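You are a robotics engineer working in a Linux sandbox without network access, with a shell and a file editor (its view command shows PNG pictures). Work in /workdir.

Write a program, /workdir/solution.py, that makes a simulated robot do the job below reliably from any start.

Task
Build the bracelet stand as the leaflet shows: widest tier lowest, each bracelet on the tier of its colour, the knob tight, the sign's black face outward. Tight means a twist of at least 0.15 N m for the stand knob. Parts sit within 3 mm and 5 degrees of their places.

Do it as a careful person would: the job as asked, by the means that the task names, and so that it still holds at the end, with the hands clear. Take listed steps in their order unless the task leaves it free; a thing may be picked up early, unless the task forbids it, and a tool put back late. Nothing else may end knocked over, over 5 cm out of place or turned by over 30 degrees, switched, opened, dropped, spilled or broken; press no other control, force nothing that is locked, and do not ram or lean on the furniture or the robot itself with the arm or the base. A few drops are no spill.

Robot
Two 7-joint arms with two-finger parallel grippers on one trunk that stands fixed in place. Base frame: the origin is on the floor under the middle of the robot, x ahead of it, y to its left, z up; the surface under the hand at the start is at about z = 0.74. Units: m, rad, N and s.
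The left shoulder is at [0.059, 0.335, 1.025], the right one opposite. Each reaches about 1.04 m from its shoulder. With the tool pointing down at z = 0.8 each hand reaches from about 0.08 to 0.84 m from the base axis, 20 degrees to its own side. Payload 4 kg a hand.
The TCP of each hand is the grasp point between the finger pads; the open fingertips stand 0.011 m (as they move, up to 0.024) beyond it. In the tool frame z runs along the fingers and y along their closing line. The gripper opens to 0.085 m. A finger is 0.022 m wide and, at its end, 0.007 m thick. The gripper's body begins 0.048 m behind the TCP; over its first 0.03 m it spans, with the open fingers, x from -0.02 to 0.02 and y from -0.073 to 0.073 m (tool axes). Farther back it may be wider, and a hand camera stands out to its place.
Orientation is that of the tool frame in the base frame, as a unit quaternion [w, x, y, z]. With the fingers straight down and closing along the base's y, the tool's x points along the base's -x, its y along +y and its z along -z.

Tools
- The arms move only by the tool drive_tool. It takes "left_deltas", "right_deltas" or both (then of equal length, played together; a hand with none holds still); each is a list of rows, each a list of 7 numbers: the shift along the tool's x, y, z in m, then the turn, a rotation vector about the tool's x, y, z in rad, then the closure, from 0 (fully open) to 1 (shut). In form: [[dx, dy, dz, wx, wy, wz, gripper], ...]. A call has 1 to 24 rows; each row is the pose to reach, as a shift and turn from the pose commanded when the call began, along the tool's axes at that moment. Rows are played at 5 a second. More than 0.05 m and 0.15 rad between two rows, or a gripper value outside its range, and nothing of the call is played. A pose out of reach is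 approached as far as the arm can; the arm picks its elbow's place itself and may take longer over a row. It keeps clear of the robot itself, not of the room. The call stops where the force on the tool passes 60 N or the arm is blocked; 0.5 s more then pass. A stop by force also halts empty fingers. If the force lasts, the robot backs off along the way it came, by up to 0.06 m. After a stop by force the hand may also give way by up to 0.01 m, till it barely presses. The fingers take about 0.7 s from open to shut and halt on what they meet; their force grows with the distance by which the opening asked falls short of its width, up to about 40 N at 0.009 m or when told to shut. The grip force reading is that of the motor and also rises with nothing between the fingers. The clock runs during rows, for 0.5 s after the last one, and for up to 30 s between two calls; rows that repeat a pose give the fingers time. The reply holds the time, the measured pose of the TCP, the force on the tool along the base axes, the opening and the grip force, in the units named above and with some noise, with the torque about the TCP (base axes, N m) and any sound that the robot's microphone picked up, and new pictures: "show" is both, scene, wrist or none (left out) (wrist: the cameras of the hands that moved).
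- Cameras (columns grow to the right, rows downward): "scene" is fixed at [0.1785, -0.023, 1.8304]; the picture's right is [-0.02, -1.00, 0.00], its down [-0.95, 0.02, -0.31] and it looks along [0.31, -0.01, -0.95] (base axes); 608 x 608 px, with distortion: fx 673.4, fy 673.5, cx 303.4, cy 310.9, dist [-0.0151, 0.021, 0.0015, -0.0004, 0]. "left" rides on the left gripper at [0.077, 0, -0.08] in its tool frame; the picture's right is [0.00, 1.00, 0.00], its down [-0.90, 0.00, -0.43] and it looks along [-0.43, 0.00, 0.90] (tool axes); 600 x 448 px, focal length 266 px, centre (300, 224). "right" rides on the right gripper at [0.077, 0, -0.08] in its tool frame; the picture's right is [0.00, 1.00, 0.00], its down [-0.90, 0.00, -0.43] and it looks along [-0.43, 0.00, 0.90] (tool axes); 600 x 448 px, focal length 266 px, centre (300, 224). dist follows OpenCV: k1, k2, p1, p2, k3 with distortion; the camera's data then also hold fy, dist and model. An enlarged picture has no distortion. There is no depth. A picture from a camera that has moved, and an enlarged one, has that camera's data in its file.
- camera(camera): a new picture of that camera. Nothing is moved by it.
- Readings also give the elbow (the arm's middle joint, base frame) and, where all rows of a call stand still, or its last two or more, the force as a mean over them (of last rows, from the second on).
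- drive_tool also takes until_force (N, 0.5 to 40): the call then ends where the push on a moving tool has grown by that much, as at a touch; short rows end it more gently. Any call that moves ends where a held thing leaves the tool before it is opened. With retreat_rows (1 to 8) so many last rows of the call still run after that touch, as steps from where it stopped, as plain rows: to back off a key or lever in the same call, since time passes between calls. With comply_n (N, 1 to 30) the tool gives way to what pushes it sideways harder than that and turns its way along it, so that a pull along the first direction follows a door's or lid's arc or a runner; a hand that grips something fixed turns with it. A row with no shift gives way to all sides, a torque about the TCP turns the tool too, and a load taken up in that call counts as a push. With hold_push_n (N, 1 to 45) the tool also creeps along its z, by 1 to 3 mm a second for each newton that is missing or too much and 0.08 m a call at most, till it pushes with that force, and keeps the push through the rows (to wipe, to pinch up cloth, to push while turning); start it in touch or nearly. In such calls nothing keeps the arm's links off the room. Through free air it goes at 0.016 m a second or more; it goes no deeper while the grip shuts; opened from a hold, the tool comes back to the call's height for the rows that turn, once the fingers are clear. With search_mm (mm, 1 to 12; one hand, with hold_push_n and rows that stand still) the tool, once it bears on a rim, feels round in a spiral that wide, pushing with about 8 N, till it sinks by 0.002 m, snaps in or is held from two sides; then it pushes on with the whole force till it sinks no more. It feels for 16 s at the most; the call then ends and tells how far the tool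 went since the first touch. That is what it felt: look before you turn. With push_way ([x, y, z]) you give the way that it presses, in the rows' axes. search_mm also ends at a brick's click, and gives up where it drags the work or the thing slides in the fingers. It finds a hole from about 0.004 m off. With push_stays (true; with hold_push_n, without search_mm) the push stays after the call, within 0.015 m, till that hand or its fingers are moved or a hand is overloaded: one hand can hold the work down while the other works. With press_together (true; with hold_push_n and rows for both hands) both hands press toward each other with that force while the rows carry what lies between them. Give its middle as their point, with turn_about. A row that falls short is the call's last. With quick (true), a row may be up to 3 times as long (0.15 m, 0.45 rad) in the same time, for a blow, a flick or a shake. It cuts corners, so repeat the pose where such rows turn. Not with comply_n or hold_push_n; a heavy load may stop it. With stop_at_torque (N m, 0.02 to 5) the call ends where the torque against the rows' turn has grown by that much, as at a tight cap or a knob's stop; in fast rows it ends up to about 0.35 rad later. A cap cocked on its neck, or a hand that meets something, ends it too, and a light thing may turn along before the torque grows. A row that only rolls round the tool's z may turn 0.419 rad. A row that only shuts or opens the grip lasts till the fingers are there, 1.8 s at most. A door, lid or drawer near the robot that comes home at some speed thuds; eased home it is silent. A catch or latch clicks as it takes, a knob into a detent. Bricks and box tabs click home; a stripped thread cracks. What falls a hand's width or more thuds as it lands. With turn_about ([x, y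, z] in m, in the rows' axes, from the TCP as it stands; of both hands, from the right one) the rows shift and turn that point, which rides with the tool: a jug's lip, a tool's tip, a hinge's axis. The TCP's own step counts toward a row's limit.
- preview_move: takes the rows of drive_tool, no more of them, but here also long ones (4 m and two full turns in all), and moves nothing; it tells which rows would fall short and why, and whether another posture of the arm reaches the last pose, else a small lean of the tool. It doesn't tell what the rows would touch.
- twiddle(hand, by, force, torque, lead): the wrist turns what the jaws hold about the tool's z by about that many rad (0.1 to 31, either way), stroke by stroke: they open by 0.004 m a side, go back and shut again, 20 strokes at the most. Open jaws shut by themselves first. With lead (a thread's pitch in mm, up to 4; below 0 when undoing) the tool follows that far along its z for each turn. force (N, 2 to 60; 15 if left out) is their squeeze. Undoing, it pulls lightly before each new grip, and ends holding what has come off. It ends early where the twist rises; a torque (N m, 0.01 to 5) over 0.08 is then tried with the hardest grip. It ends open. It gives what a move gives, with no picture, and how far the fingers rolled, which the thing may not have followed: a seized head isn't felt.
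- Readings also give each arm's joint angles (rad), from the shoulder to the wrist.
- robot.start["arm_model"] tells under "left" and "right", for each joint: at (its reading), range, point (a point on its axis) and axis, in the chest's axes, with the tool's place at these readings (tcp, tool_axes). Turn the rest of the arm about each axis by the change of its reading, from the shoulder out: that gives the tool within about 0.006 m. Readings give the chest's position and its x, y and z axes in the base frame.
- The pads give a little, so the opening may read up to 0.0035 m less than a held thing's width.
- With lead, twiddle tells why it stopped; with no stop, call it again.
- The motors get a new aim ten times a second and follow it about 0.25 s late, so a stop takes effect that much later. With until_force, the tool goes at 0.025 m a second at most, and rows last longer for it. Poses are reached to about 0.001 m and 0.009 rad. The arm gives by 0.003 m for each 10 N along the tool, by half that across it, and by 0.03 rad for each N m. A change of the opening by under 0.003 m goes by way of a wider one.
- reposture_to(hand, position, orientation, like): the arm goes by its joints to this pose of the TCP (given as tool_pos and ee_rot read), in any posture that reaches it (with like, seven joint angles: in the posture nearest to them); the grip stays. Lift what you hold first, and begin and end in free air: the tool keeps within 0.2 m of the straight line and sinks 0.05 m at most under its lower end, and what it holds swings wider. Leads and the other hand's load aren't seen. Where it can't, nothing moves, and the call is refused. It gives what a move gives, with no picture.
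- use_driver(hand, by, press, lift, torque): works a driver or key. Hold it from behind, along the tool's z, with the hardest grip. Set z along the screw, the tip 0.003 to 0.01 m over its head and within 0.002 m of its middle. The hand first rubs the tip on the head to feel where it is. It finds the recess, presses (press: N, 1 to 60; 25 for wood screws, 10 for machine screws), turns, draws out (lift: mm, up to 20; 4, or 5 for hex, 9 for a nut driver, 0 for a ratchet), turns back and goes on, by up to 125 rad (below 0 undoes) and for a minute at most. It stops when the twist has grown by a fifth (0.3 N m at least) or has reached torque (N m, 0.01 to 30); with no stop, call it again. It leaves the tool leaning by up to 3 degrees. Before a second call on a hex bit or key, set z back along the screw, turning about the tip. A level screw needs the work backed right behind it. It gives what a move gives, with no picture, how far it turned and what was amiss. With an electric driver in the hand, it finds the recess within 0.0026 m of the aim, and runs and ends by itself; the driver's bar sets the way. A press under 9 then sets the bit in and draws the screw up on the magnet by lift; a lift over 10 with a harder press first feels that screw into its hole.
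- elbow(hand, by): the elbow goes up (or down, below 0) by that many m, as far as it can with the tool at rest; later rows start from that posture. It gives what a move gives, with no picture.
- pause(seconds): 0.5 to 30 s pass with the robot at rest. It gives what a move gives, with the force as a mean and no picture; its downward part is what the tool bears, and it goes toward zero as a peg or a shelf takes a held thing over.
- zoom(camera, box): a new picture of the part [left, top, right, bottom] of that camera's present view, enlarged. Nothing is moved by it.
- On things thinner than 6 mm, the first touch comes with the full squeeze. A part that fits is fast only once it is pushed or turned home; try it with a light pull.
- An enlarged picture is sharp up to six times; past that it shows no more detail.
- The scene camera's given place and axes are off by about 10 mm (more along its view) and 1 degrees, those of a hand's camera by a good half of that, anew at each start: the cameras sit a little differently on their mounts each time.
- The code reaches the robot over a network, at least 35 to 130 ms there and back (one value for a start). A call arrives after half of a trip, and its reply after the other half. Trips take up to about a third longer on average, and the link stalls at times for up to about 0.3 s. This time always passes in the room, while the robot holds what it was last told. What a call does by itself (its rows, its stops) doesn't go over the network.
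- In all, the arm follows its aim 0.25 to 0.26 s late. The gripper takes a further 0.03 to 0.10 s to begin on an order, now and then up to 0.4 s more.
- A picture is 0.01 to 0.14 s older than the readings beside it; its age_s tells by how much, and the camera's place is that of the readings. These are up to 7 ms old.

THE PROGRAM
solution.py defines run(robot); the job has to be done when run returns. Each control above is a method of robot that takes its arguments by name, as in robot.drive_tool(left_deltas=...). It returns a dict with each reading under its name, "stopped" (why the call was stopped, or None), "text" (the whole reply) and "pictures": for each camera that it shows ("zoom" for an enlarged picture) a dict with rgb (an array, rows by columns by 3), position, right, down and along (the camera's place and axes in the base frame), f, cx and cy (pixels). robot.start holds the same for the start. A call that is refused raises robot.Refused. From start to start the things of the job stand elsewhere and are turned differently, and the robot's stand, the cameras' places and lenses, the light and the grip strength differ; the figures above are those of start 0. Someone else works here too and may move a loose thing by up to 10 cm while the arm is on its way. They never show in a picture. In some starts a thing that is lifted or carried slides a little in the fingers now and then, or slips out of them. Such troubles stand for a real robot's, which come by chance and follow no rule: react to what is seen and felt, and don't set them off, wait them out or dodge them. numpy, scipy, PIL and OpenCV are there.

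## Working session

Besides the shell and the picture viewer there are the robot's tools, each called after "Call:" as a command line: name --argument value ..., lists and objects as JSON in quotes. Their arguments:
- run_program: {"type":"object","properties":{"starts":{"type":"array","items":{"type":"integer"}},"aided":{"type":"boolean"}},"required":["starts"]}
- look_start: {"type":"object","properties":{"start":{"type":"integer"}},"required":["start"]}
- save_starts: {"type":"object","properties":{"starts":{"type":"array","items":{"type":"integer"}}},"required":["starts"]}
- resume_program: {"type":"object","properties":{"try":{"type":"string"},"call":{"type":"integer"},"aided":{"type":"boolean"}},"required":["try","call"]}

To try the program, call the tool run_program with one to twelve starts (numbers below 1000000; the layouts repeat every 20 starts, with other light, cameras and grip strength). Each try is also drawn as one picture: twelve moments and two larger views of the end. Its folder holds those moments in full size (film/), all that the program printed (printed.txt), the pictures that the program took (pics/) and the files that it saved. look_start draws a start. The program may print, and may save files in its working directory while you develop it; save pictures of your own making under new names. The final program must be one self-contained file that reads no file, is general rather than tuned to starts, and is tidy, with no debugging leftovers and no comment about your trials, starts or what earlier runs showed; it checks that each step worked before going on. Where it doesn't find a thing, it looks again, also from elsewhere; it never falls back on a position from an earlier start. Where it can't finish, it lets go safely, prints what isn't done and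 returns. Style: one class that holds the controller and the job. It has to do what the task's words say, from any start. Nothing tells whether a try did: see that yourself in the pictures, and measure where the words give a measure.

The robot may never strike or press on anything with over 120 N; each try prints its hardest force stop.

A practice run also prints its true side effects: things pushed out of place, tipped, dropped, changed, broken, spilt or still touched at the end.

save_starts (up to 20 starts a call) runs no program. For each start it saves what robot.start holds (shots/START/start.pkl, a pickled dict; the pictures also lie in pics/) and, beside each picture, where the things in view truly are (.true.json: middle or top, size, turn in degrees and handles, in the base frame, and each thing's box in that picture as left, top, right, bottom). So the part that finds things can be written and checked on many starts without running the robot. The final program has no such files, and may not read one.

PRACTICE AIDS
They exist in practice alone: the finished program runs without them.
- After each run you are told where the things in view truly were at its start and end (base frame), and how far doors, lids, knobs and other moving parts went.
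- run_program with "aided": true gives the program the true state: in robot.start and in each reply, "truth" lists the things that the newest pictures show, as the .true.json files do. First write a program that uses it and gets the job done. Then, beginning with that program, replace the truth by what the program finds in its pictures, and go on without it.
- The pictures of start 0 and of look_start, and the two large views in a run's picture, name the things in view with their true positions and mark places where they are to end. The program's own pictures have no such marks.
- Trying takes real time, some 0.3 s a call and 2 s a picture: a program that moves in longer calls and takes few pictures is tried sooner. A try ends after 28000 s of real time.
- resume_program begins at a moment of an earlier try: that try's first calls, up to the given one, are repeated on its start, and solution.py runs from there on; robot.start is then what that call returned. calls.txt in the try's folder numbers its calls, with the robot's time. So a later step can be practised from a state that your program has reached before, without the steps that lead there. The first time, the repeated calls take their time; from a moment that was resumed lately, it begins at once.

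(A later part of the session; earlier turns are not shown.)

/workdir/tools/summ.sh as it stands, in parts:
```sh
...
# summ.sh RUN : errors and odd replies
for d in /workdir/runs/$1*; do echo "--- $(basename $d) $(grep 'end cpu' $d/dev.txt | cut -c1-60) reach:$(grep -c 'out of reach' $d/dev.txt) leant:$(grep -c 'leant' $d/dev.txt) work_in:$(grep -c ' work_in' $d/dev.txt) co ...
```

Call:
run_program --starts '[200,201,202,203,205,207,208,318,356]' --aided true

```text
start 200: the program ran to its end; ended at 2344 s after 842 calls; force stops 0; side effects: sample band19 on the floor; picture: runs/030_start200/film.png
truly, at the start (base frame, m): stand base middle [0.456, -0.063, 0.757], turned -90.0 degrees; purple tier middle [0.427, 0.258, 0.761], turned -149.0 degrees; purple sample bracelet middle [0.59, -0.344, 0.749], turned 104.0 degrees; teal tier middle [0.523, -0.196, 0.761], turned -87.0 degrees; teal sample bracelet middle [0.409, 0.106, 0.749], turned -145.0 degrees; yellow tier middle [0.548, 0.1, 0.761], turned -74.0 degrees; yellow sample bracelet middle [0.399, -0.197, 0.749], turned 77.0 degrees; pink tier middle [0.392, -0.352, 0.761], turned -80.0 degrees; pink sample bracelet middle [0.677, 0.139, 0.749], turned -132.0 degrees; white tier middle [0.75, 0.271, 0.771], turned 135.0 degrees; white sample bracelet middle [0.808, -0.344, 0.749], turned 17.0 degrees; top disc middle [0.654, -0.228, 0.749], turned 97.0 degrees; size sign middle [0.658, 0.025, 0.77], turned -90.0 degrees; stand knob middle [0.606, -0.078, 0.75], turned 65.0 degrees; red buckle socket middle [0.621, -0.523, 0.746], turned -175.0 degrees; thumb nut middle [0.713, -0.53, 0.747], turned -90.0 degrees
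truly, at the end (base frame, m): stand base middle [0.456, -0.063, 0.757], turned -90.0 degrees; purple tier middle [0.626, 0.246, 0.761], turned -150.0 degrees; purple sample bracelet middle [0.59, -0.344, 0.749], turned 104.0 degrees; teal tier middle [0.523, -0.196, 0.761], turned -87.0 degrees; yellow tier middle [0.548, 0.1, 0.761], turned -75.0 degrees; yellow sample bracelet middle [0.399, -0.197, 0.749], turned 77.0 degrees; pink tier middle [0.392, -0.352, 0.761], turned -80.0 degrees; pink sample bracelet middle [0.677, 0.139, 0.749], turned -132.0 degrees; white tier middle [0.75, 0.271, 0.771], turned 135.0 degrees; white sample bracelet middle [0.808, -0.344, 0.749], turned 17.0 degrees; top disc middle [0.654, -0.228, 0.749], turned 97.0 degrees; size sign middle [0.43, 0.311, 0.766], turned -90.0 degrees; stand knob middle [0.339, 0.152, 0.75], turned -23.0 degrees
sign: it can't be made out
sign: it can't be made out
sign: it can't be made out
teal bracelet: it can't be made out
teal bracelet: it can't be made out
teal bracelet: it can't be made out
teal bracelet: it can't be made out

start 201: the program ran to its end; ended at 3815 s after 1424 calls; force stops 0; side effects: none; picture: runs/030_start201/film.png
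truly, at the start (base frame, m): stand base middle [0.454, 0.007, 0.757], turned -94.0 degrees; purple tier middle [0.358, 0.346, 0.761], turned 90.0 degrees; purple sample bracelet middle [0.481, -0.275, 0.749], turned 123.0 degrees; teal tier middle [0.461, -0.138, 0.761], turned -77.0 degrees; teal sample bracelet middle [0.326, 0.178, 0.749], turned -16.0 degrees; yellow tier middle [0.486, 0.167, 0.761], turned 154.0 degrees; yellow sample bracelet middle [0.272, -0.018, 0.749], turned 170.0 degrees; pink tier middle [0.347, -0.298, 0.761], turned -104.0 degrees; pink sample bracelet middle [0.531, 0.301, 0.749], turned 115.0 degrees; white tier middle [0.642, 0.3, 0.771], turned -92.0 degrees; white sample bracelet middle [0.618, -0.226, 0.749], turned 18.0 degrees; top disc middle [0.631, -0.092, 0.749], turned -122.0 degrees; size sign middle [0.608, 0.075, 0.77], turned -90.0 degrees; stand knob middle [0.619, 0.213, 0.75], turned -159.0 degrees
truly, at the end (base frame, m): stand base middle [0.454, 0.007, 0.757], turned -94.0 degrees; purple tier middle [0.39, 0.31, 0.761], turned 21.0 degrees; purple sample bracelet middle [0.481, -0.275, 0.749], turned 123.0 degrees; teal tier middle [0.461, -0.138, 0.761], turned -77.0 degrees; teal sample bracelet middle [0.326, 0.178, 0.749], turned -16.0 degrees; yellow tier middle [0.486, 0.167, 0.761], turned 154.0 degrees; yellow sample bracelet middle [0.301, -0.152, 0.753], turned -76.0 degrees; pink tier middle [0.347, -0.298, 0.761], turned -104.0 degrees; pink sample bracelet middle [0.531, 0.301, 0.749], turned 115.0 degrees; white tier middle [0.642, 0.3, 0.771], turned -92.0 degrees; white sample bracelet middle [0.618, -0.226, 0.749], turned 18.0 degrees; top disc middle [0.631, -0.092, 0.749], turned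 -122.0 degrees; size sign middle [0.291, -0.182, 0.742], turned 152.0 degrees; stand knob middle [0.61, 0.179, 0.753], turned 163.0 degrees; red buckle socket middle [0.571, -0.473, 0.746], turned -175.0 degrees
sign: it can't be made out
sign: it can't be made out
sign: it can't be made out
sign: it can't be made out
knob: it won't stand the right way
knob: it won't stand the right way
knob: the fingers didn't close on it
knob: the fingers didn't close on it
yellow bracelet: it won't stand the right way
yellow bracelet: it slipped out of the fingers
yellow bracelet: it slipped out of the fingers
yellow bracelet: it won't stand the right way

start 202: the program ran to its end; ended at 1333 s after 470 calls; force stops 0; side effects: none; picture: runs/030_start202/film.png
truly, at the start (base frame, m): stand base middle [0.435, 0.057, 0.757], turned -96.0 degrees; purple tier middle [0.287, 0.358, 0.761], turned -107.0 degrees; purple sample bracelet middle [0.396, -0.227, 0.749], turned 118.0 degrees; teal tier middle [0.454, -0.082, 0.761], turned -86.0 degrees; teal sample bracelet middle [0.303, 0.208, 0.749], turned 126.0 degrees; yellow tier middle [0.443, 0.246, 0.761], turned 1.0 degrees; yellow sample bracelet middle [0.255, -0.043, 0.749], turned 16.0 degrees; pink tier middle [0.225, -0.196, 0.761], turned -158.0 degrees; pink sample bracelet middle [0.454, 0.375, 0.749], turned 151.0 degrees; white tier middle [0.556, 0.256, 0.771], turned 174.0 degrees; white sample bracelet middle [0.52, -0.251, 0.749], turned -158.0 degrees; top disc middle [0.583, -0.054, 0.749], turned 100.0 degrees; size sign middle [0.558, 0.125, 0.77], turned -90.0 degrees; stand knob middle [0.272, 0.045, 0.75], turned 35.0 degrees; bracelet stand leaflet middle [0.789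, 0.111, 0.873], turned -80.0 degrees; red buckle socket middle [0.521, -0.423, 0.746], turned -175.0 degrees
truly, at the end (base frame, m): stand base middle [0.435, 0.057, 0.757], turned -96.0 degrees; purple tier middle [0.287, 0.358, 0.761], turned -107.0 degrees; purple sample bracelet middle [0.396, -0.227, 0.749], turned 118.0 degrees; teal tier middle [0.454, -0.082, 0.761], turned -86.0 degrees; teal sample bracelet middle [0.303, 0.208, 0.749], turned 127.0 degrees; yellow tier middle [0.443, 0.246, 0.761], turned 1.0 degrees; yellow sample bracelet middle [0.31, -0.088, 0.749], turned 85.0 degrees; pink tier middle [0.225, -0.195, 0.761], turned -158.0 degrees; pink sample bracelet middle [0.454, 0.375, 0.749], turned 151.0 degrees; white tier middle [0.571, 0.3, 0.771], turned 116.0 degrees; white sample bracelet middle [0.52, -0.251, 0.749], turned -158.0 degrees; top disc middle [0.583, -0.054, 0.749], turned 100.0 degrees; size sign middle [0.35, -0.251, 0.766], turned -97.0 degrees; stand knob middle [0.3, -0.4, 0.75], turned -19.0 degrees; red buckle socket middle [0.521, -0.423, 0.746], turned -175.0 degrees; cuff loom bed middle [0.555, -0.7, 0.761], turned -90.0 degrees

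start 203: the program ran to its end; ended at 984 s after 351 calls; force stops 0; side effects: none; picture: runs/030_start203/film.png
truly, at the start (base frame, m): stand base middle [0.53, -0.089, 0.757], turned -96.0 degrees; purple tier middle [0.493, 0.211, 0.761], turned 40.0 degrees; purple sample bracelet middle [0.536, -0.401, 0.749], turned 69.0 degrees; teal tier middle [0.538, -0.261, 0.761], turned -84.0 degrees; teal sample bracelet middle [0.346, -0.044, 0.749], turned 3.0 degrees; yellow tier middle [0.516, 0.062, 0.761], turned 100.0 degrees; yellow sample bracelet middle [0.392, -0.287, 0.749], turned -134.0 degrees; pink tier middle [0.379, -0.465, 0.761], turned 86.0 degrees; pink sample bracelet middle [0.34, 0.102, 0.749], turned 159.0 degrees; white tier middle [0.67, 0.153, 0.771], turned 54.0 degrees; white sample bracelet middle [0.76, -0.451, 0.749], turned 10.0 degrees; top disc middle [0.668, -0.271, 0.749], turned 92.0 degrees; size sign middle [0.658, -0.025, 0.77], turned -90.0 degrees; stand knob middle [0.379, -0.133, 0.75], turned -40.0 degrees; bracelet stand leaflet middle [0.845, -0.134, 0.873], turned -90.0 degrees; red buckle socket middle [0.621, -0.573, 0.746], turned -175.0 degrees
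truly, at the end (base frame, m): stand base middle [0.53, -0.089, 0.757], turned -96.0 degrees; purple tier middle [0.493, 0.211, 0.761], turned 40.0 degrees; purple sample bracelet middle [0.301, -0.369, 0.749], turned 60.0 degrees; teal tier middle [0.538, -0.261, 0.761], turned -84.0 degrees; teal sample bracelet middle [0.346, -0.044, 0.749], turned 3.0 degrees; yellow tier middle [0.516, 0.062, 0.761], turned 100.0 degrees; yellow sample bracelet middle [0.373, -0.322, 0.749], turned -154.0 degrees; pink tier middle [0.379, -0.465, 0.761], turned 86.0 degrees; pink sample bracelet middle [0.34, 0.102, 0.749], turned 159.0 degrees; white tier middle [0.703, -0.15, 0.771], turned 159.0 degrees; white sample bracelet middle [0.76, -0.451, 0.749], turned 10.0 degrees; top disc middle [0.668, -0.271, 0.749], turned 92.0 degrees; size sign middle [0.628, -0.12, 0.755], turned -96.0 degrees; stand knob middle [0.5, -0.4, 0.75], turned -178.0 degrees

start 205: the program ran to its end; ended at 1952 s after 720 calls; force stops 0; side effects: sample band17 on the floor; sample knob on the floor; sample sign on the floor; picture: runs/030_start205/film.png
truly, at the start (base frame, m): stand base middle [0.494, -0.05, 0.757], turned -90.0 degrees; purple tier middle [0.402, 0.214, 0.761], turned -126.0 degrees; purple sample bracelet middle [0.522, -0.323, 0.749], turned 132.0 degrees; teal tier middle [0.541, -0.192, 0.761], turned -81.0 degrees; teal sample bracelet middle [0.36, 0.065, 0.749], turned -89.0 degrees; yellow tier middle [0.571, 0.102, 0.761], turned 51.0 degrees; yellow sample bracelet middle [0.361, -0.196, 0.749], turned -176.0 degrees; pink tier middle [0.378, -0.333, 0.761], turned 32.0 degrees; pink sample bracelet middle [0.537, 0.236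, 0.749], turned 89.0 degrees; white tier middle [0.651, 0.268, 0.771], turned -47.0 degrees; white sample bracelet middle [0.662, -0.28, 0.749], turned -88.0 degrees; top disc middle [0.666, -0.168, 0.749], turned 104.0 degrees; size sign middle [0.658, 0.025, 0.77], turned -90.0 degrees; stand knob middle [0.703, -0.059, 0.75], turned 74.0 degrees; red buckle socket middle [0.621, -0.523, 0.746], turned -175.0 degrees
truly, at the end (base frame, m): stand base middle [0.494, -0.05, 0.757], turned -90.0 degrees; purple tier middle [0.402, 0.214, 0.761], turned -126.0 degrees; purple sample bracelet middle [0.522, -0.323, 0.749], turned 132.0 degrees; teal tier middle [0.3, -0.07, 0.761], turned 101.0 degrees; teal sample bracelet middle [0.36, 0.065, 0.749], turned -89.0 degrees; yellow tier middle [0.571, 0.102, 0.761], turned 51.0 degrees; yellow sample bracelet middle [0.361, -0.196, 0.749], turned -176.0 degrees; pink tier middle [0.378, -0.333, 0.761], turned 32.0 degrees; pink sample bracelet middle [0.478, 0.018, 0.009], turned -100.0 degrees; white tier middle [0.651, 0.268, 0.771], turned -47.0 degrees; white sample bracelet middle [0.662, -0.28, 0.749], turned -88.0 degrees; top disc middle [0.666, -0.168, 0.749], turned 104.0 degrees; size sign middle [0.326, 0.039, 0.026], turned -99.0 degrees
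sign: it can't be made out
sign: it can't be made out
sign: it can't be made out
sign: it can't be made out
knob: the left hand fell short (None)
knob: it can't be made out
knob: it can't be made out
knob: it can't be made out
pink bracelet: it can't be made out
pink bracelet: it can't be made out
pink bracelet: it can't be made out
pink bracelet: it can't be made out

start 207: the program ran to its end; ended at 1511 s after 516 calls; force stops 0; side effects: none; picture: runs/030_start207/film.png
truly, at the start (base frame, m): stand base middle [0.394, -0.1, 0.757], turned -90.0 degrees; purple tier middle [0.352, 0.185, 0.761], turned 104.0 degrees; purple sample bracelet middle [0.427, -0.402, 0.749], turned 72.0 degrees; teal tier middle [0.458, -0.238, 0.761], turned -94.0 degrees; teal sample bracelet middle [0.225, -0.105, 0.749], turned -13.0 degrees; yellow tier middle [0.443, 0.038, 0.761], turned 109.0 degrees; yellow sample bracelet middle [0.324, -0.235, 0.749], turned -155.0 degrees; pink tier middle [0.277, -0.436, 0.761], turned 173.0 degrees; pink sample bracelet middle [0.309, 0.03, 0.749], turned -7.0 degrees; white tier middle [0.546, 0.209, 0.771], turned -125.0 degrees; white sample bracelet middle [0.609, -0.393, 0.749], turned -118.0 degrees; top disc middle [0.597, -0.258, 0.749], turned 92.0 degrees; size sign middle [0.558, -0.025, 0.77], turned -90.0 degrees; stand knob middle [0.533, -0.131, 0.75], turned 8.0 degrees; bracelet stand leaflet middle [0.79, -0.091, 0.873], turned -102.0 degrees; red buckle socket middle [0.521, -0.573, 0.746], turned -175.0 degrees
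truly, at the end (base frame, m): stand base middle [0.394, -0.1, 0.757], turned -90.0 degrees; purple tier middle [0.352, 0.185, 0.761], turned 104.0 degrees; purple sample bracelet middle [0.427, -0.402, 0.749], turned 72.0 degrees; teal tier middle [0.461, -0.27, 0.761], turned -101.0 degrees; teal sample bracelet middle [0.225, -0.105, 0.749], turned -13.0 degrees; yellow tier middle [0.443, 0.038, 0.761], turned 109.0 degrees; yellow sample bracelet middle [0.324, -0.234, 0.749], turned -155.0 degrees; pink tier middle [0.277, -0.436, 0.761], turned 173.0 degrees; pink sample bracelet middle [0.332, -0.338, 0.749], turned 64.0 degrees; white tier middle [0.546, 0.209, 0.771], turned -125.0 degrees; white sample bracelet middle [0.609, -0.393, 0.749], turned -118.0 degrees; top disc middle [0.6, -0.257, 0.749], turned 92.0 degrees; size sign middle [0.516, -0.023, 0.766], turned -88.0 degrees; stand knob middle [0.561, -0.15, 0.75], turned 64.0 degrees; red buckle socket middle [0.521, -0.573, 0.746], turned -175.0 degrees

start 208: the program ran to its end; ended at 1597 s after 544 calls; force stops 0; side effects: none; picture: runs/030_start208/film.png
truly, at the start (base frame, m): stand base middle [0.444, -0.05, 0.757], turned -90.0 degrees; purple tier middle [0.431, 0.151, 0.761], turned 68.0 degrees; purple sample bracelet middle [0.494, -0.389, 0.749], turned -162.0 degrees; teal tier middle [0.476, -0.249, 0.761], turned -103.0 degrees; teal sample bracelet middle [0.296, -0.02, 0.749], turned -76.0 degrees; yellow tier middle [0.722, 0.274, 0.761], turned -108.0 degrees; yellow sample bracelet middle [0.329, -0.213, 0.749], turned 82.0 degrees; pink tier middle [0.336, -0.349, 0.761], turned 88.0 degrees; pink sample bracelet middle [0.595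, 0.321, 0.749], turned 168.0 degrees; white tier middle [0.576, 0.203, 0.771], turned -173.0 degrees; white sample bracelet middle [0.645, -0.293, 0.749], turned 56.0 degrees; top disc middle [0.645, -0.141, 0.749], turned -3.0 degrees; size sign middle [0.608, 0.025, 0.77], turned -90.0 degrees; stand knob middle [0.561, -0.079, 0.75], turned 111.0 degrees; red buckle socket middle [0.571, -0.523, 0.746], turned -175.0 degrees; thumb nut middle [0.663, -0.53, 0.747], turned -90.0 degrees
truly, at the end (base frame, m): stand base middle [0.444, -0.05, 0.757], turned -90.0 degrees; purple tier middle [0.431, 0.151, 0.761], turned 68.0 degrees; purple sample bracelet middle [0.494, -0.389, 0.749], turned -162.0 degrees; teal tier middle [0.476, -0.249, 0.761], turned -103.0 degrees; teal sample bracelet middle [0.296, -0.02, 0.749], turned -76.0 degrees; yellow tier middle [0.722, 0.274, 0.761], turned -108.0 degrees; yellow sample bracelet middle [0.329, -0.213, 0.749], turned 82.0 degrees; pink tier middle [0.301, -0.399, 0.761], turned 141.0 degrees; pink sample bracelet middle [0.595, 0.321, 0.749], turned 168.0 degrees; white tier middle [0.576, 0.203, 0.771], turned -173.0 degrees; white sample bracelet middle [0.612, -0.31, 0.749], turned 0.0 degrees; top disc middle [0.645, -0.141, 0.749], turned -3.0 degrees; size sign middle [0.459, 0.31, 0.766], turned -60.0 degrees; stand knob middle [0.3, 0.3, 0.75], turned -126.0 degrees; red buckle socket middle [0.571, -0.523, 0.746], turned -175.0 degrees

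start 318: the program ran to its end; ended at 1773 s after 628 calls; force stops 0; side effects: sample knob was dropped, not set down; sample tier20 was dropped, not set down; picture: runs/030_start318/film.png
truly, at the start (base frame, m): stand base middle [0.402, -0.052, 0.757], turned -90.0 degrees; purple tier middle [0.301, 0.254, 0.761], turned 22.0 degrees; purple sample bracelet middle [0.434, -0.403, 0.749], turned -101.0 degrees; teal tier middle [0.449, -0.204, 0.761], turned -91.0 degrees; teal sample bracelet middle [0.238, -0.065, 0.749], turned 167.0 degrees; yellow tier middle [0.468, 0.12, 0.761], turned -82.0 degrees; yellow sample bracelet middle [0.31, -0.196, 0.749], turned -6.0 degrees; pink tier middle [0.301, -0.373, 0.761], turned 58.0 degrees; pink sample bracelet middle [0.445, 0.281, 0.749], turned 109.0 degrees; white tier middle [0.592, 0.273, 0.771], turned 150.0 degrees; white sample bracelet middle [0.687, -0.312, 0.749], turned 20.0 degrees; top disc middle [0.596, -0.182, 0.749], turned 89.0 degrees; size sign middle [0.558, 0.025, 0.77], turned -90.0 degrees; stand knob middle [0.61, 0.075, 0.75], turned 28.0 degrees; red buckle socket middle [0.521, -0.523, 0.746], turned -175.0 degrees; thumb nut middle [0.613, -0.53, 0.747], turned -90.0 degrees
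truly, at the end (base frame, m): stand base middle [0.402, -0.052, 0.757], turned -90.0 degrees; purple tier middle [0.31, 0.24, 0.761], turned 85.0 degrees; purple sample bracelet middle [0.433, -0.402, 0.749], turned -102.0 degrees; teal tier middle [0.449, -0.204, 0.761], turned -91.0 degrees; teal sample bracelet middle [0.238, -0.065, 0.749], turned 167.0 degrees; yellow tier middle [0.468, 0.12, 0.761], turned -82.0 degrees; yellow sample bracelet middle [0.31, -0.196, 0.749], turned -6.0 degrees; pink tier middle [0.301, -0.373, 0.761], turned 58.0 degrees; pink sample bracelet middle [0.445, 0.281, 0.749], turned 109.0 degrees; white tier middle [0.592, 0.273, 0.771], turned 150.0 degrees; white sample bracelet middle [0.611, -0.362, 0.749], turned -60.0 degrees; top disc middle [0.596, -0.182, 0.749], turned 89.0 degrees; size sign middle [0.332, 0.143, 0.742], turned -7.0 degrees; stand knob middle [0.5, -0.023, 0.75], turned -117.0 degrees; red buckle socket middle [0.521, -0.523, 0.746], turned -175.0 degrees; long post middle [0.621, -0.615, 0.77], turned -95.0 degrees
sign: it can't be made out

start 356: the program ran to its end; ended at 1984 s after 705 calls; force stops 0; side effects: none; picture: runs/030_start356/film.png
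truly, at the start (base frame, m): stand base middle [0.431, 0.041, 0.757], turned -90.0 degrees; purple tier middle [0.285, 0.351, 0.761], turned 175.0 degrees; purple sample bracelet middle [0.433, -0.227, 0.749], turned 107.0 degrees; teal tier middle [0.422, -0.095, 0.761], turned -80.0 degrees; teal sample bracelet middle [0.29, 0.204, 0.749], turned -20.0 degrees; yellow tier middle [0.449, 0.22, 0.761], turned -72.0 degrees; yellow sample bracelet middle [0.26, 0.007, 0.749], turned 81.0 degrees; pink tier middle [0.281, -0.223, 0.761], turned 32.0 degrees; pink sample bracelet middle [0.484, 0.375, 0.749], turned 105.0 degrees; white tier middle [0.643, 0.313, 0.771], turned -66.0 degrees; white sample bracelet middle [0.649, -0.333, 0.749], turned -127.0 degrees; top disc middle [0.56, -0.169, 0.749], turned 82.0 degrees; size sign middle [0.558, 0.125, 0.77], turned -90.0 degrees; stand knob middle [0.314, -0.12, 0.75], turned -51.0 degrees; bracelet stand leaflet middle [0.78, -0.035, 0.873], turned -92.0 degrees; red buckle socket middle [0.521, -0.423, 0.746], turned -175.0 degrees
truly, at the end (base frame, m): stand base middle [0.431, 0.041, 0.757], turned -90.0 degrees; purple tier middle [0.285, 0.351, 0.761], turned 175.0 degrees; purple sample bracelet middle [0.433, -0.227, 0.749], turned 108.0 degrees; teal tier middle [0.422, -0.095, 0.761], turned -80.0 degrees; teal sample bracelet middle [0.29, 0.204, 0.749], turned -20.0 degrees; yellow tier middle [0.449, 0.22, 0.761], turned -72.0 degrees; yellow sample bracelet middle [0.533, -0.31, 0.749], turned 2.0 degrees; pink tier middle [0.281, -0.223, 0.761], turned 32.0 degrees; pink sample bracelet middle [0.484, 0.375, 0.749], turned 105.0 degrees; white tier middle [0.632, 0.234, 0.761], turned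 -83.0 degrees; white sample bracelet middle [0.649, -0.333, 0.749], turned -127.0 degrees; top disc middle [0.56, -0.169, 0.749], turned 82.0 degrees; size sign middle [0.534, 0.239, 0.742], turned -89.0 degrees; stand knob middle [0.36, -0.401, 0.75], turned -174.0 degrees; red buckle socket middle [0.521, -0.423, 0.746], turned -175.0 degrees; cuff loom bed middle [0.555, -0.7, 0.761], turned -90.0 degrees
sign: it can't be made out
sign: it can't be made out
sign: it can't be made out
sign: it can't be made out
white tier: it can't be made out
white tier: it can't be made out
white tier: it can't be made out
white tier: it can't be made out
```

```bash
cd /workdir; for d in runs/030_*; do echo "--- $d"; grep -E '####|!!|examine|put_down|heard' $d/dev.txt | sed -E 's/drive_tool says: //; s/hardest press[^|]*\|?//' | cut -c1-135 | awk '{ $2=""; print }' | head -${N:-48}; done | head -230
```

```text
--- runs/030_start200
77  #### fell sign at [0.611, 0.039, 0.742] tilt 90 yaw -99.0 [0.74, 0.745]
96  examine sign lost True at [611 39 742] lean 90 TRUE err [-0.2 -0.2 -0.3] tilt 90
109  put_down sign at [589 336 742] lean 90 tool lean 0
128  examine sign lost True at [590 336 742] lean 90 TRUE err [-0.4 -0.1 -0.1] tilt 90
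140  put_down sign at [589 310 766] lean 0 tool lean 39
161  !! examine it can't be made out
196  !! examine it can't be made out
233  !! examine it can't be made out
251  examine sign lost False at [588 310 766] lean 0 TRUE err [-0.5 -0.0 -0.2] tilt 0
257  #### recovered sign setbacks 4 tilt 0 [0.74, 0.792] err[0.0 -0.1 -0.3] yaw-0.1 tilt 0/0
278  #### fell knob at [0.575, -0.071, 0.753] tilt 84 yaw 54.0 [0.734, 0.773]
298  examine knob lost True at [575 -71 753] lean 83 TRUE err [-0.2 -0.5 0.1] tilt 84
310  put_down knob at [611 -90 751] lean 0 tool lean 53
330  examine knob lost False at [611 -90 750] lean 0 TRUE err [0.7 -0.0 0.3] tilt 0
335  #### recovered knob setbacks 1 tilt 0 [0.74, 0.761] err[0.5 0.2 -0.2] yaw-7.0 tilt 0/0
355  #### fell teal bracelet at [0.514, 0.131, 0.765] tilt 32 yaw -140.0 [0.732, 0.799]
373  examine teal bracelet lost True at [515 133 765] lean 29 TRUE err [0.9 1.6 0.4] tilt 32
386  heard: thud, thud
386  put_down teal bracelet at [300 110 750] lean 0 tool lean 0
424  !! examine it can't be made out
461  !! examine it can't be made out
496  !! examine it can't be made out
542  !! examine it can't be made out
542  !! exp gave up on the teal bracelet
557  heard: thud
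560  #### fell purple tier at [0.626, 0.246, 0.761] tilt 0 yaw -150.0 [0.74, 0.783]
578  examine purple tier lost False at [626 246 761] lean 0 TRUE err [0.3 -0.2 -0.0] tilt 0
582  #### recovered purple tier setbacks 1 tilt 0 [0.74, 0.783] err[0.0 -0.4 -0.4] yaw+0.3 tilt 0/0
599  heard: thud
602  #### fell sign at [0.586, 0.349, 0.742] tilt 90 yaw -118.0 [0.74, 0.745]
621  examine sign lost True at [586 349 742] lean 90 TRUE err [-0.0 0.3 -0.2] tilt 90
633  put_down sign at [430 310 766] lean 0 tool lean 60
653  examine sign lost True at [430 310 766] lean 180 TRUE err [0.1 0.3 -0.1] tilt 180
668  put_down sign at [454 323 775] lean 90 tool lean 45
688  examine sign lost True at [454 323 775] lean 90 TRUE err [-0.4 0.1 -0.5] tilt 90
701  put_down sign at [430 311 766] lean 0 tool lean 60
722  examine sign lost False at [430 311 766] lean 0 TRUE err [0.1 -0.0 -0.2] tilt 0
728  #### recovered sign setbacks 1 tilt 0 [0.74, 0.792] err[0.0 0.0 -0.3] yaw+0.2 tilt 0/0
746  heard: thud
749  #### fell knob at [0.651, -0.111, 0.75] tilt 180 yaw 44.0 [0.74, 0.761]
769  examine knob lost True at [651 -111 751] lean 180 TRUE err [0.2 -0.2 0.7] tilt 180
782  put_down knob at [330 140 754] lean 90 tool lean 40
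802  examine knob lost True at [331 145 753] lean 82 TRUE err [0.0 0.3 0.4] tilt 84
816  put_down knob at [339 153 751] lean 0 tool lean 52
836  examine knob lost False at [340 153 750] lean 0 TRUE err [0.5 0.6 0.3] tilt 0
840  #### recovered knob setbacks 1 tilt 0 [0.74, 0.761] err[0.2 0.5 -0.2] yaw-7.0 tilt 0/0
--- runs/030_start201
75  heard: thud
78  #### fell sign at [0.569, 0.116, 0.75] tilt 73 yaw -93.0 [0.74, 0.759]
95  examine sign lost True at [569 116 749] lean 72 TRUE err [0.3 -0.0 -1.0] tilt 73
108  put_down sign at [300 -159 766] lean 0 tool lean 57
145  !! examine it can't be made out
181  !! examine it can't be made out
216  !! examine it can't be made out
253  !! examine it can't be made out
253  !! exp gave up on the sign
271  #### fell knob at [0.591, 0.141, 0.75] tilt 180 yaw 15.0 [0.74, 0.761]
288  examine knob lost True at [591 140 750] lean 180 TRUE err [0.2 -0.5 0.3] tilt 180
300  put_down knob at [600 189 754] lean 180 tool lean 20
320  examine knob lost True at [602 188 750] lean 180 TRUE err [0.2 -0.3 0.3] tilt 180
332  put_down knob at [601 190 750] lean 180 tool lean 0
352  examine knob lost True at [600 190 750] lean 179 TRUE err [0.4 0.1 0.5] tilt 180
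364  put_down knob at [600 191 751] lean 180 tool lean 0
384  examine knob lost True at [600 191 750] lean 179 TRUE err [0.2 -0.1 0.5] tilt 180
396  put_down knob at [600 191 750] lean 180 tool lean 0
417  examine knob lost True at [600 191 750] lean 179 TRUE err [-0.3 -0.4 -0.6] tilt 179
429  put_down knob at [600 191 750] lean 180 tool lean 1
431  !! stage it won't stand the right way
450  examine knob lost True at [600 190 751] lean 180 TRUE err [-0.6 0.0 0.6] tilt 180
462  put_down knob at [600 190 750] lean 180 tool lean 10
481  examine knob lost True at [600 189 750] lean 180 TRUE err [0.2 -0.5 0.3] tilt 180
493  put_down knob at [600 190 750] lean 180 tool lean 10
513  examine knob lost True at [601 190 751] lean 180 TRUE err [0.5 0.3 0.6] tilt 180
525  put_down knob at [599 190 751] lean 180 tool lean 0
544  examine knob lost True at [599 190 750] lean 180 TRUE err [0.1 -0.3 -0.5] tilt 179
556  put_down knob at [600 190 750] lean 180 tool lean 0
576  examine knob lost True at [600 189 750] lean 179 TRUE err [-0.1 -0.6 0.4] tilt 180
588  put_down knob at [600 190 750] lean 180 tool lean 0
590  !! stage it won't stand the right way
607  examine knob lost True at [600 190 750] lean 180 TRUE err [-0.0 0.1 -0.8] tilt 180
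619  put_down knob at [600 190 750] lean 180 tool lean 0
639  examine knob lost True at [600 190 750] lean 180 TRUE err [0.4 -0.2 -0.6] tilt 179
651  put_down knob at [600 189 751] lean 180 tool lean 0
670  examine knob lost True at [600 189 750] lean 180 TRUE err [-0.2 -0.6 0.3] tilt 180
679  !! pick the fingers didn't close on it
700  examine knob lost True at [666 206 751] lean 180 TRUE err [0.0 -0.2 0.6] tilt 180
713  put_down knob at [605 181 754] lean 90 tool lean 40
734  examine knob lost True at [609 178 753] lean 43 TRUE err [-0.8 -0.7 0.4] tilt 84
743  !! pick the fingers didn't close on it
743  !! exp gave up on the knob
765  #### fell yellow bracelet at [0.441, 0.156, 0.767] tilt 39 yaw 165.0 [0.722, 0.812]
784  examine yellow bracelet lost True at [444 155 768] lean 37 TRUE err [2.6 -1.2 0.8] tilt 39
796  put_down yellow bracelet at [301 -150 753] lean 0 tool lean 12
817  examine yellow bracelet lost True at [301 -149 752] lean 8 TRUE err [1.9 -1.8 0.2] tilt 6
828  put_down yellow bracelet at [300 -150 754] lean 0 tool lean 12
--- runs/030_start202
77  #### fell sign at [0.551, 0.005, 0.775] tilt 90 yaw 179.0 [0.74, 0.81]
96  examine sign lost True at [551 5 776] lean 90 TRUE err [-0.2 -0.3 0.6] tilt 90
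109  put_down sign at [300 -400 766] lean 0 tool lean 60
128  examine sign lost False at [300 -401 766] lean 0 TRUE err [0.1 0.3 -0.2] tilt 0
134  #### recovered sign setbacks 1 tilt 0 [0.74, 0.792] err[-0.3 0.6 -0.3] yaw+1.0 tilt 0/0
152  heard: thud
155  #### fell knob at [0.289, 0.056, 0.75] tilt 0 yaw 25.0 [0.74, 0.761]
173  examine knob lost False at [289 56 750] lean 0 TRUE err [-0.0 -0.1 0.3] tilt 0
178  #### recovered knob setbacks 1 tilt 0 [0.74, 0.761] err[0.3 -0.2 -0.2] yaw+5.0 tilt 0/0
200  #### fell yellow bracelet at [0.275, -0.235, 0.754] tilt 9 yaw 18.0 [0.734, 0.774]
218  examine yellow bracelet lost True at [272 -235 754] lean 11 TRUE err [-2.7 -0.3 -0.0] tilt 9
230  put_down yellow bracelet at [310 -90 750] lean 0 tool lean 12
267  examine yellow bracelet lost False at [310 -90 750] lean 0 TRUE err [-0.3 -2.3 0.6] tilt 0
272  #### recovered yellow bracelet setbacks 1 tilt 0 [0.738, 0.76] err[-0.2 0.5 -0.2] yaw-1.0 tilt 0/0
289  heard: thud
292  #### fell white tier at [0.308, 0.283, 0.777] tilt 8 yaw -179.0 [0.739, 0.815]
309  examine white tier lost True at [308 283 777] lean 9 TRUE err [-0.0 0.2 -0.3] tilt 8
322  put_down white tier at [571 300 771] lean 0 tool lean 24
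341  examine white tier lost False at [571 300 771] lean 0 TRUE err [-0.1 0.3 -0.2] tilt 0
345  #### recovered white tier setbacks 1 tilt 0 [0.74, 0.802] err[-0.2 0.7 -0.2] yaw-0.2 tilt 0/0
368  #### fell sign at [0.35, -0.251, 0.766] tilt 0 yaw -97.0 [0.74, 0.792]
386  examine sign lost False at [351 -251 766] lean 0 TRUE err [0.6 -0.3 -0.2] tilt 0
391  #### recovered sign setbacks 1 tilt 0 [0.74, 0.792] err[0.1 -0.4 -0.2] yaw+0.0 tilt 0/0
409  heard: thud
412  #### fell knob at [0.253, -0.018, 0.753] tilt 52 yaw 5.0 [0.732, 0.774]
431  examine knob lost True at [253 -18 753] lean 54 TRUE err [0.3 0.2 -0.2] tilt 52
444  put_down knob at [300 -400 751] lean 0 tool lean 34
464  examine knob lost False at [300 -400 750] lean 0 TRUE err [0.1 0.4 0.3] tilt 0
468  #### recovered knob setbacks 1 tilt 0 [0.74, 0.761] err[0.3 0.3 -0.2] yaw+4.0 tilt 0/0
--- runs/030_start203
78  #### fell sign at [0.631, -0.122, 0.766] tilt 0 yaw -91.0 [0.74, 0.792]
98  examine sign lost False at [631 -122 766] lean 0 TRUE err [-0.1 -0.5 0.1] tilt 0
103  #### recovered sign setbacks 1 tilt 0 [0.74, 0.792] err[0.4 -0.4 0.1] yaw-0.2 tilt 0/0
114  !! pick it has been moved
114  !! exp it has been moved
134  #### fell purple bracelet at [0.343, -0.268, 0.759] tilt 16 yaw 56.0 [0.734, 0.784]
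152  examine purple bracelet lost True at [342 -270 758] lean 16 TRUE err [-0.6 -1.8 -1.1] tilt 16
164  put_down purple bracelet at [300 -370 748] lean 0 tool lean 12
184  examine purple bracelet lost False at [300 -371 750] lean 0 TRUE err [-1.1 -1.5 0.9] tilt 0
188  #### recovered purple bracelet setbacks 1 tilt 0 [0.738, 0.76] err[0.5 0.1 0.1] yaw+2.0 tilt 0/0
209  #### fell white tier at [0.703, -0.15, 0.771] tilt 0 yaw 159.0 [0.74, 0.802]
228  examine white tier lost False at [703 -150 771] lean 0 TRUE err [-0.2 0.1 0.1] tilt 0
233  #### recovered white tier setbacks 1 tilt 0 [0.74, 0.802] err[0.1 -0.1 0.1] yaw-0.3 tilt 0/0
245  !! pick it has been moved
245  !! exp it has been moved
262  heard: thud
265  #### fell knob at [0.423, -0.362, 0.75] tilt 180 yaw 24.0 [0.74, 0.761]
282  examine knob lost True at [423 -362 751] lean 179 TRUE err [0.3 -0.0 0.6] tilt 180
295  put_down knob at [506 -392 759] lean 90 tool lean 56
314  examine knob lost True at [491 -382 754] lean 82 TRUE err [-0.1 0.5 0.6] tilt 84
326  put_down knob at [501 -400 751] lean 0 tool lean 52
345  examine knob lost False at [500 -400 751] lean 0 TRUE err [0.4 0.4 0.6] tilt 0
349  #### recovered knob setbacks 1 tilt 0 [0.74, 0.761] err[0.4 0.3 0.1] yaw-1.9 tilt 0/0
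--- runs/030_start205
74  heard: thud
77  #### fell sign at [0.63, -0.074, 0.742] tilt 90 yaw -86.0 [0.74, 0.745]
97  examine sign lost True at [630 -74 742] lean 89 TRUE err [-0.0 0.1 -0.2] tilt 90
109  heard: thud
110  put_down sign at [287 -48 741] lean 90 tool lean 23
147  !! examine it can't be made out
181  !! examine it can't be made out
216  !! examine it can't be made out
254  !! examine it can't be made out
254  !! exp gave up on the sign
270  heard: thud
273  #### fell knob at [0.709, -0.03, 0.753] tilt 84 yaw 134.0 [0.734, 0.773]
293  examine knob lost True at [709 -30 754] lean 80 TRUE err [0.3 -0.1 0.8] tilt 84
295  !! move the left hand fell short (None)
317  examine knob lost True at [709 -30 753] lean 81 TRUE err [0.3 0.2 0.5] tilt 84
328  heard: thud
329  heard: thud, thud
329  put_down knob at [294 -61 753] lean 90 tool lean 42
367  !! examine it can't be made out
400  !! examine it can't be made out
444  !! examine it can't be made out
444  !! exp gave up on the knob
462  #### fell pink bracelet at [0.385, 0.173, 0.767] tilt 33 yaw 88.0 [0.73, 0.805]
480  examine pink bracelet lost True at [384 171 767] lean 31 TRUE err [-0.6 -2.1 -0.2] tilt 33
491  heard: thud
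492  put_down pink bracelet at [300 -69 751] lean 0 tool lean 12
530  !! examine it can't be made out
565  !! examine it can't be made out
598  !! examine it can't be made out
644  !! examine it can't be made out
644  !! exp gave up on the pink bracelet
662  #### fell teal tier at [0.463, -0.068, 0.791] tilt 6 yaw -80.0 [0.764, 0.818]
680  examine teal tier lost True at [463 -68 790] lean 6 TRUE err [-0.1 -0.1 -0.9] tilt 6
693  put_down teal tier at [299 -70 761] lean 0 tool lean 0
713  examine teal tier lost False at [299 -70 761] lean 0 TRUE err [-0.7 -0.4 0.1] tilt 0
718  #### recovered teal tier setbacks 1 tilt 0 [0.74, 0.783] err[-0.4 0.0 -0.2] yaw+1.0 tilt 0/0
--- runs/030_start207
78  heard: thud
81  #### fell sign at [0.512, 0.004, 0.766] tilt 0 yaw -89.0 [0.74, 0.792]
99  examine sign lost False at [512 4 766] lean 0 TRUE err [-0.3 -0.1 -0.1] tilt 0
104  #### recovered sign setbacks 1 tilt 0 [0.74, 0.792] err[0.6 -0.5 -0.3] yaw+0.1 tilt 0/0
125  #### fell knob at [0.453, -0.076, 0.774] tilt 180 yaw 37.0 [0.764, 0.785]
143  examine knob lost True at [454 -77 774] lean 180 TRUE err [0.6 -0.6 0.3] tilt 180
156  put_down knob at [560 -160 757] lean 90 tool lean 52
176  examine knob lost True at [556 -161 753] lean 84 TRUE err [-0.2 0.4 0.4] tilt 84
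187  put_down knob at [561 -150 751] lean 0 tool lean 34
207  examine knob lost False at [560 -150 750] lean 0 TRUE err [0.3 -0.3 0.4] tilt 0
212  #### recovered knob setbacks 1 tilt 0 [0.74, 0.761] err[0.7 -0.0 -0.1] yaw+7.0 tilt 0/0
233  #### fell pink bracelet at [0.278, -0.251, 0.759] tilt 18 yaw -9.0 [0.732, 0.787]
250  examine pink bracelet lost True at [276 -250 759] lean 18 TRUE err [-1.9 0.7 -0.4] tilt 18
263  put_down pink bracelet at [331 -340 749] lean 0 tool lean 12
282  examine pink bracelet lost False at [330 -340 750] lean 0 TRUE err [-1.6 -2.1 0.6] tilt 0
288  #### recovered pink bracelet setbacks 1 tilt 0 [0.738, 0.76] err[-0.7 0.0 -0.1] yaw-0.0 tilt 0/0
308  #### fell teal tier at [0.544, -0.29, 0.771] tilt 11 yaw -100.0 [0.736, 0.805]
325  examine teal tier lost True at [544 -290 770] lean 11 TRUE err [-0.3 0.0 -0.9] tilt 11
336  put_down teal tier at [461 -270 761] lean 0 tool lean 12
355  examine teal tier lost False at [461 -270 761] lean 0 TRUE err [-0.3 0.4 0.1] tilt 0
360  #### recovered teal tier setbacks 1 tilt 0 [0.74, 0.783] err[-0.1 0.5 -0.3] yaw+0.0 tilt 0/0
379  heard: thud
382  #### fell sign at [0.516, -0.023, 0.766] tilt 0 yaw -88.0 [0.74, 0.792]
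400  examine sign lost False at [515 -23 766] lean 0 TRUE err [-0.6 -0.5 -0.1] tilt 0
405  #### recovered sign setbacks 1 tilt 0 [0.74, 0.792] err[-0.1 0.0 -0.2] yaw-0.4 tilt 0/0
423  heard: thud
426  #### fell knob at [0.503, -0.111, 0.75] tilt 180 yaw -156.0 [0.74, 0.761]
444  examine knob lost True at [503 -111 751] lean 179 TRUE err [-0.2 -0.4 0.6] tilt 180
457  put_down knob at [560 -140 757] lean 90 tool lean 52
478  examine knob lost True at [559 -142 753] lean 86 TRUE err [0.1 -0.3 0.1] tilt 84
490  put_down knob at [560 -150 751] lean 0 tool lean 46
510  examine knob lost False at [561 -150 750] lean 0 TRUE err [-0.2 0.2 0.4] tilt 0
514  #### recovered knob setbacks 1 tilt 0 [0.74, 0.761] err[0.1 0.4 -0.2] yaw-4.0 tilt 0/0
--- runs/030_start208
75  heard: thud
78  #### fell sign at [0.543, 0.048, 0.766] tilt 0 yaw -91.0 [0.74, 0.792]
96  examine sign lost False at [543 48 766] lean 0 TRUE err [-0.0 0.2 -0.3] tilt 0
101  #### recovered sign setbacks 1 tilt 0 [0.74, 0.792] err[0.6 0.2 -0.3] yaw+0.2 tilt 0/0
122  #### fell knob at [0.579, -0.099, 0.753] tilt 84 yaw 65.0 [0.734, 0.773]
140  examine knob lost True at [578 -99 753] lean 86 TRUE err [-0.6 0.4 0.3] tilt 84
153  put_down knob at [312 310 751] lean 0 tool lean 55
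172  examine knob lost False at [312 310 750] lean 0 TRUE err [-0.2 0.3 0.2] tilt 0
```

```bash
cd /workdir && ls && wc -l src/*.py
```

```text
exp
pics
runs
shots
solution.py
src
src_018
src_019
src_020
src_021
src_029
src_before_peck
start0
tools
   119 src/10_geometry.py
    98 src/20_shapes.py
   148 src/30_parts.py
   350 src/40_vision.py
   117 src/45_fallen.py
   269 src/50_plan.py
   774 src/60_job.py
   129 src/90_dev.py
  2004 total
```

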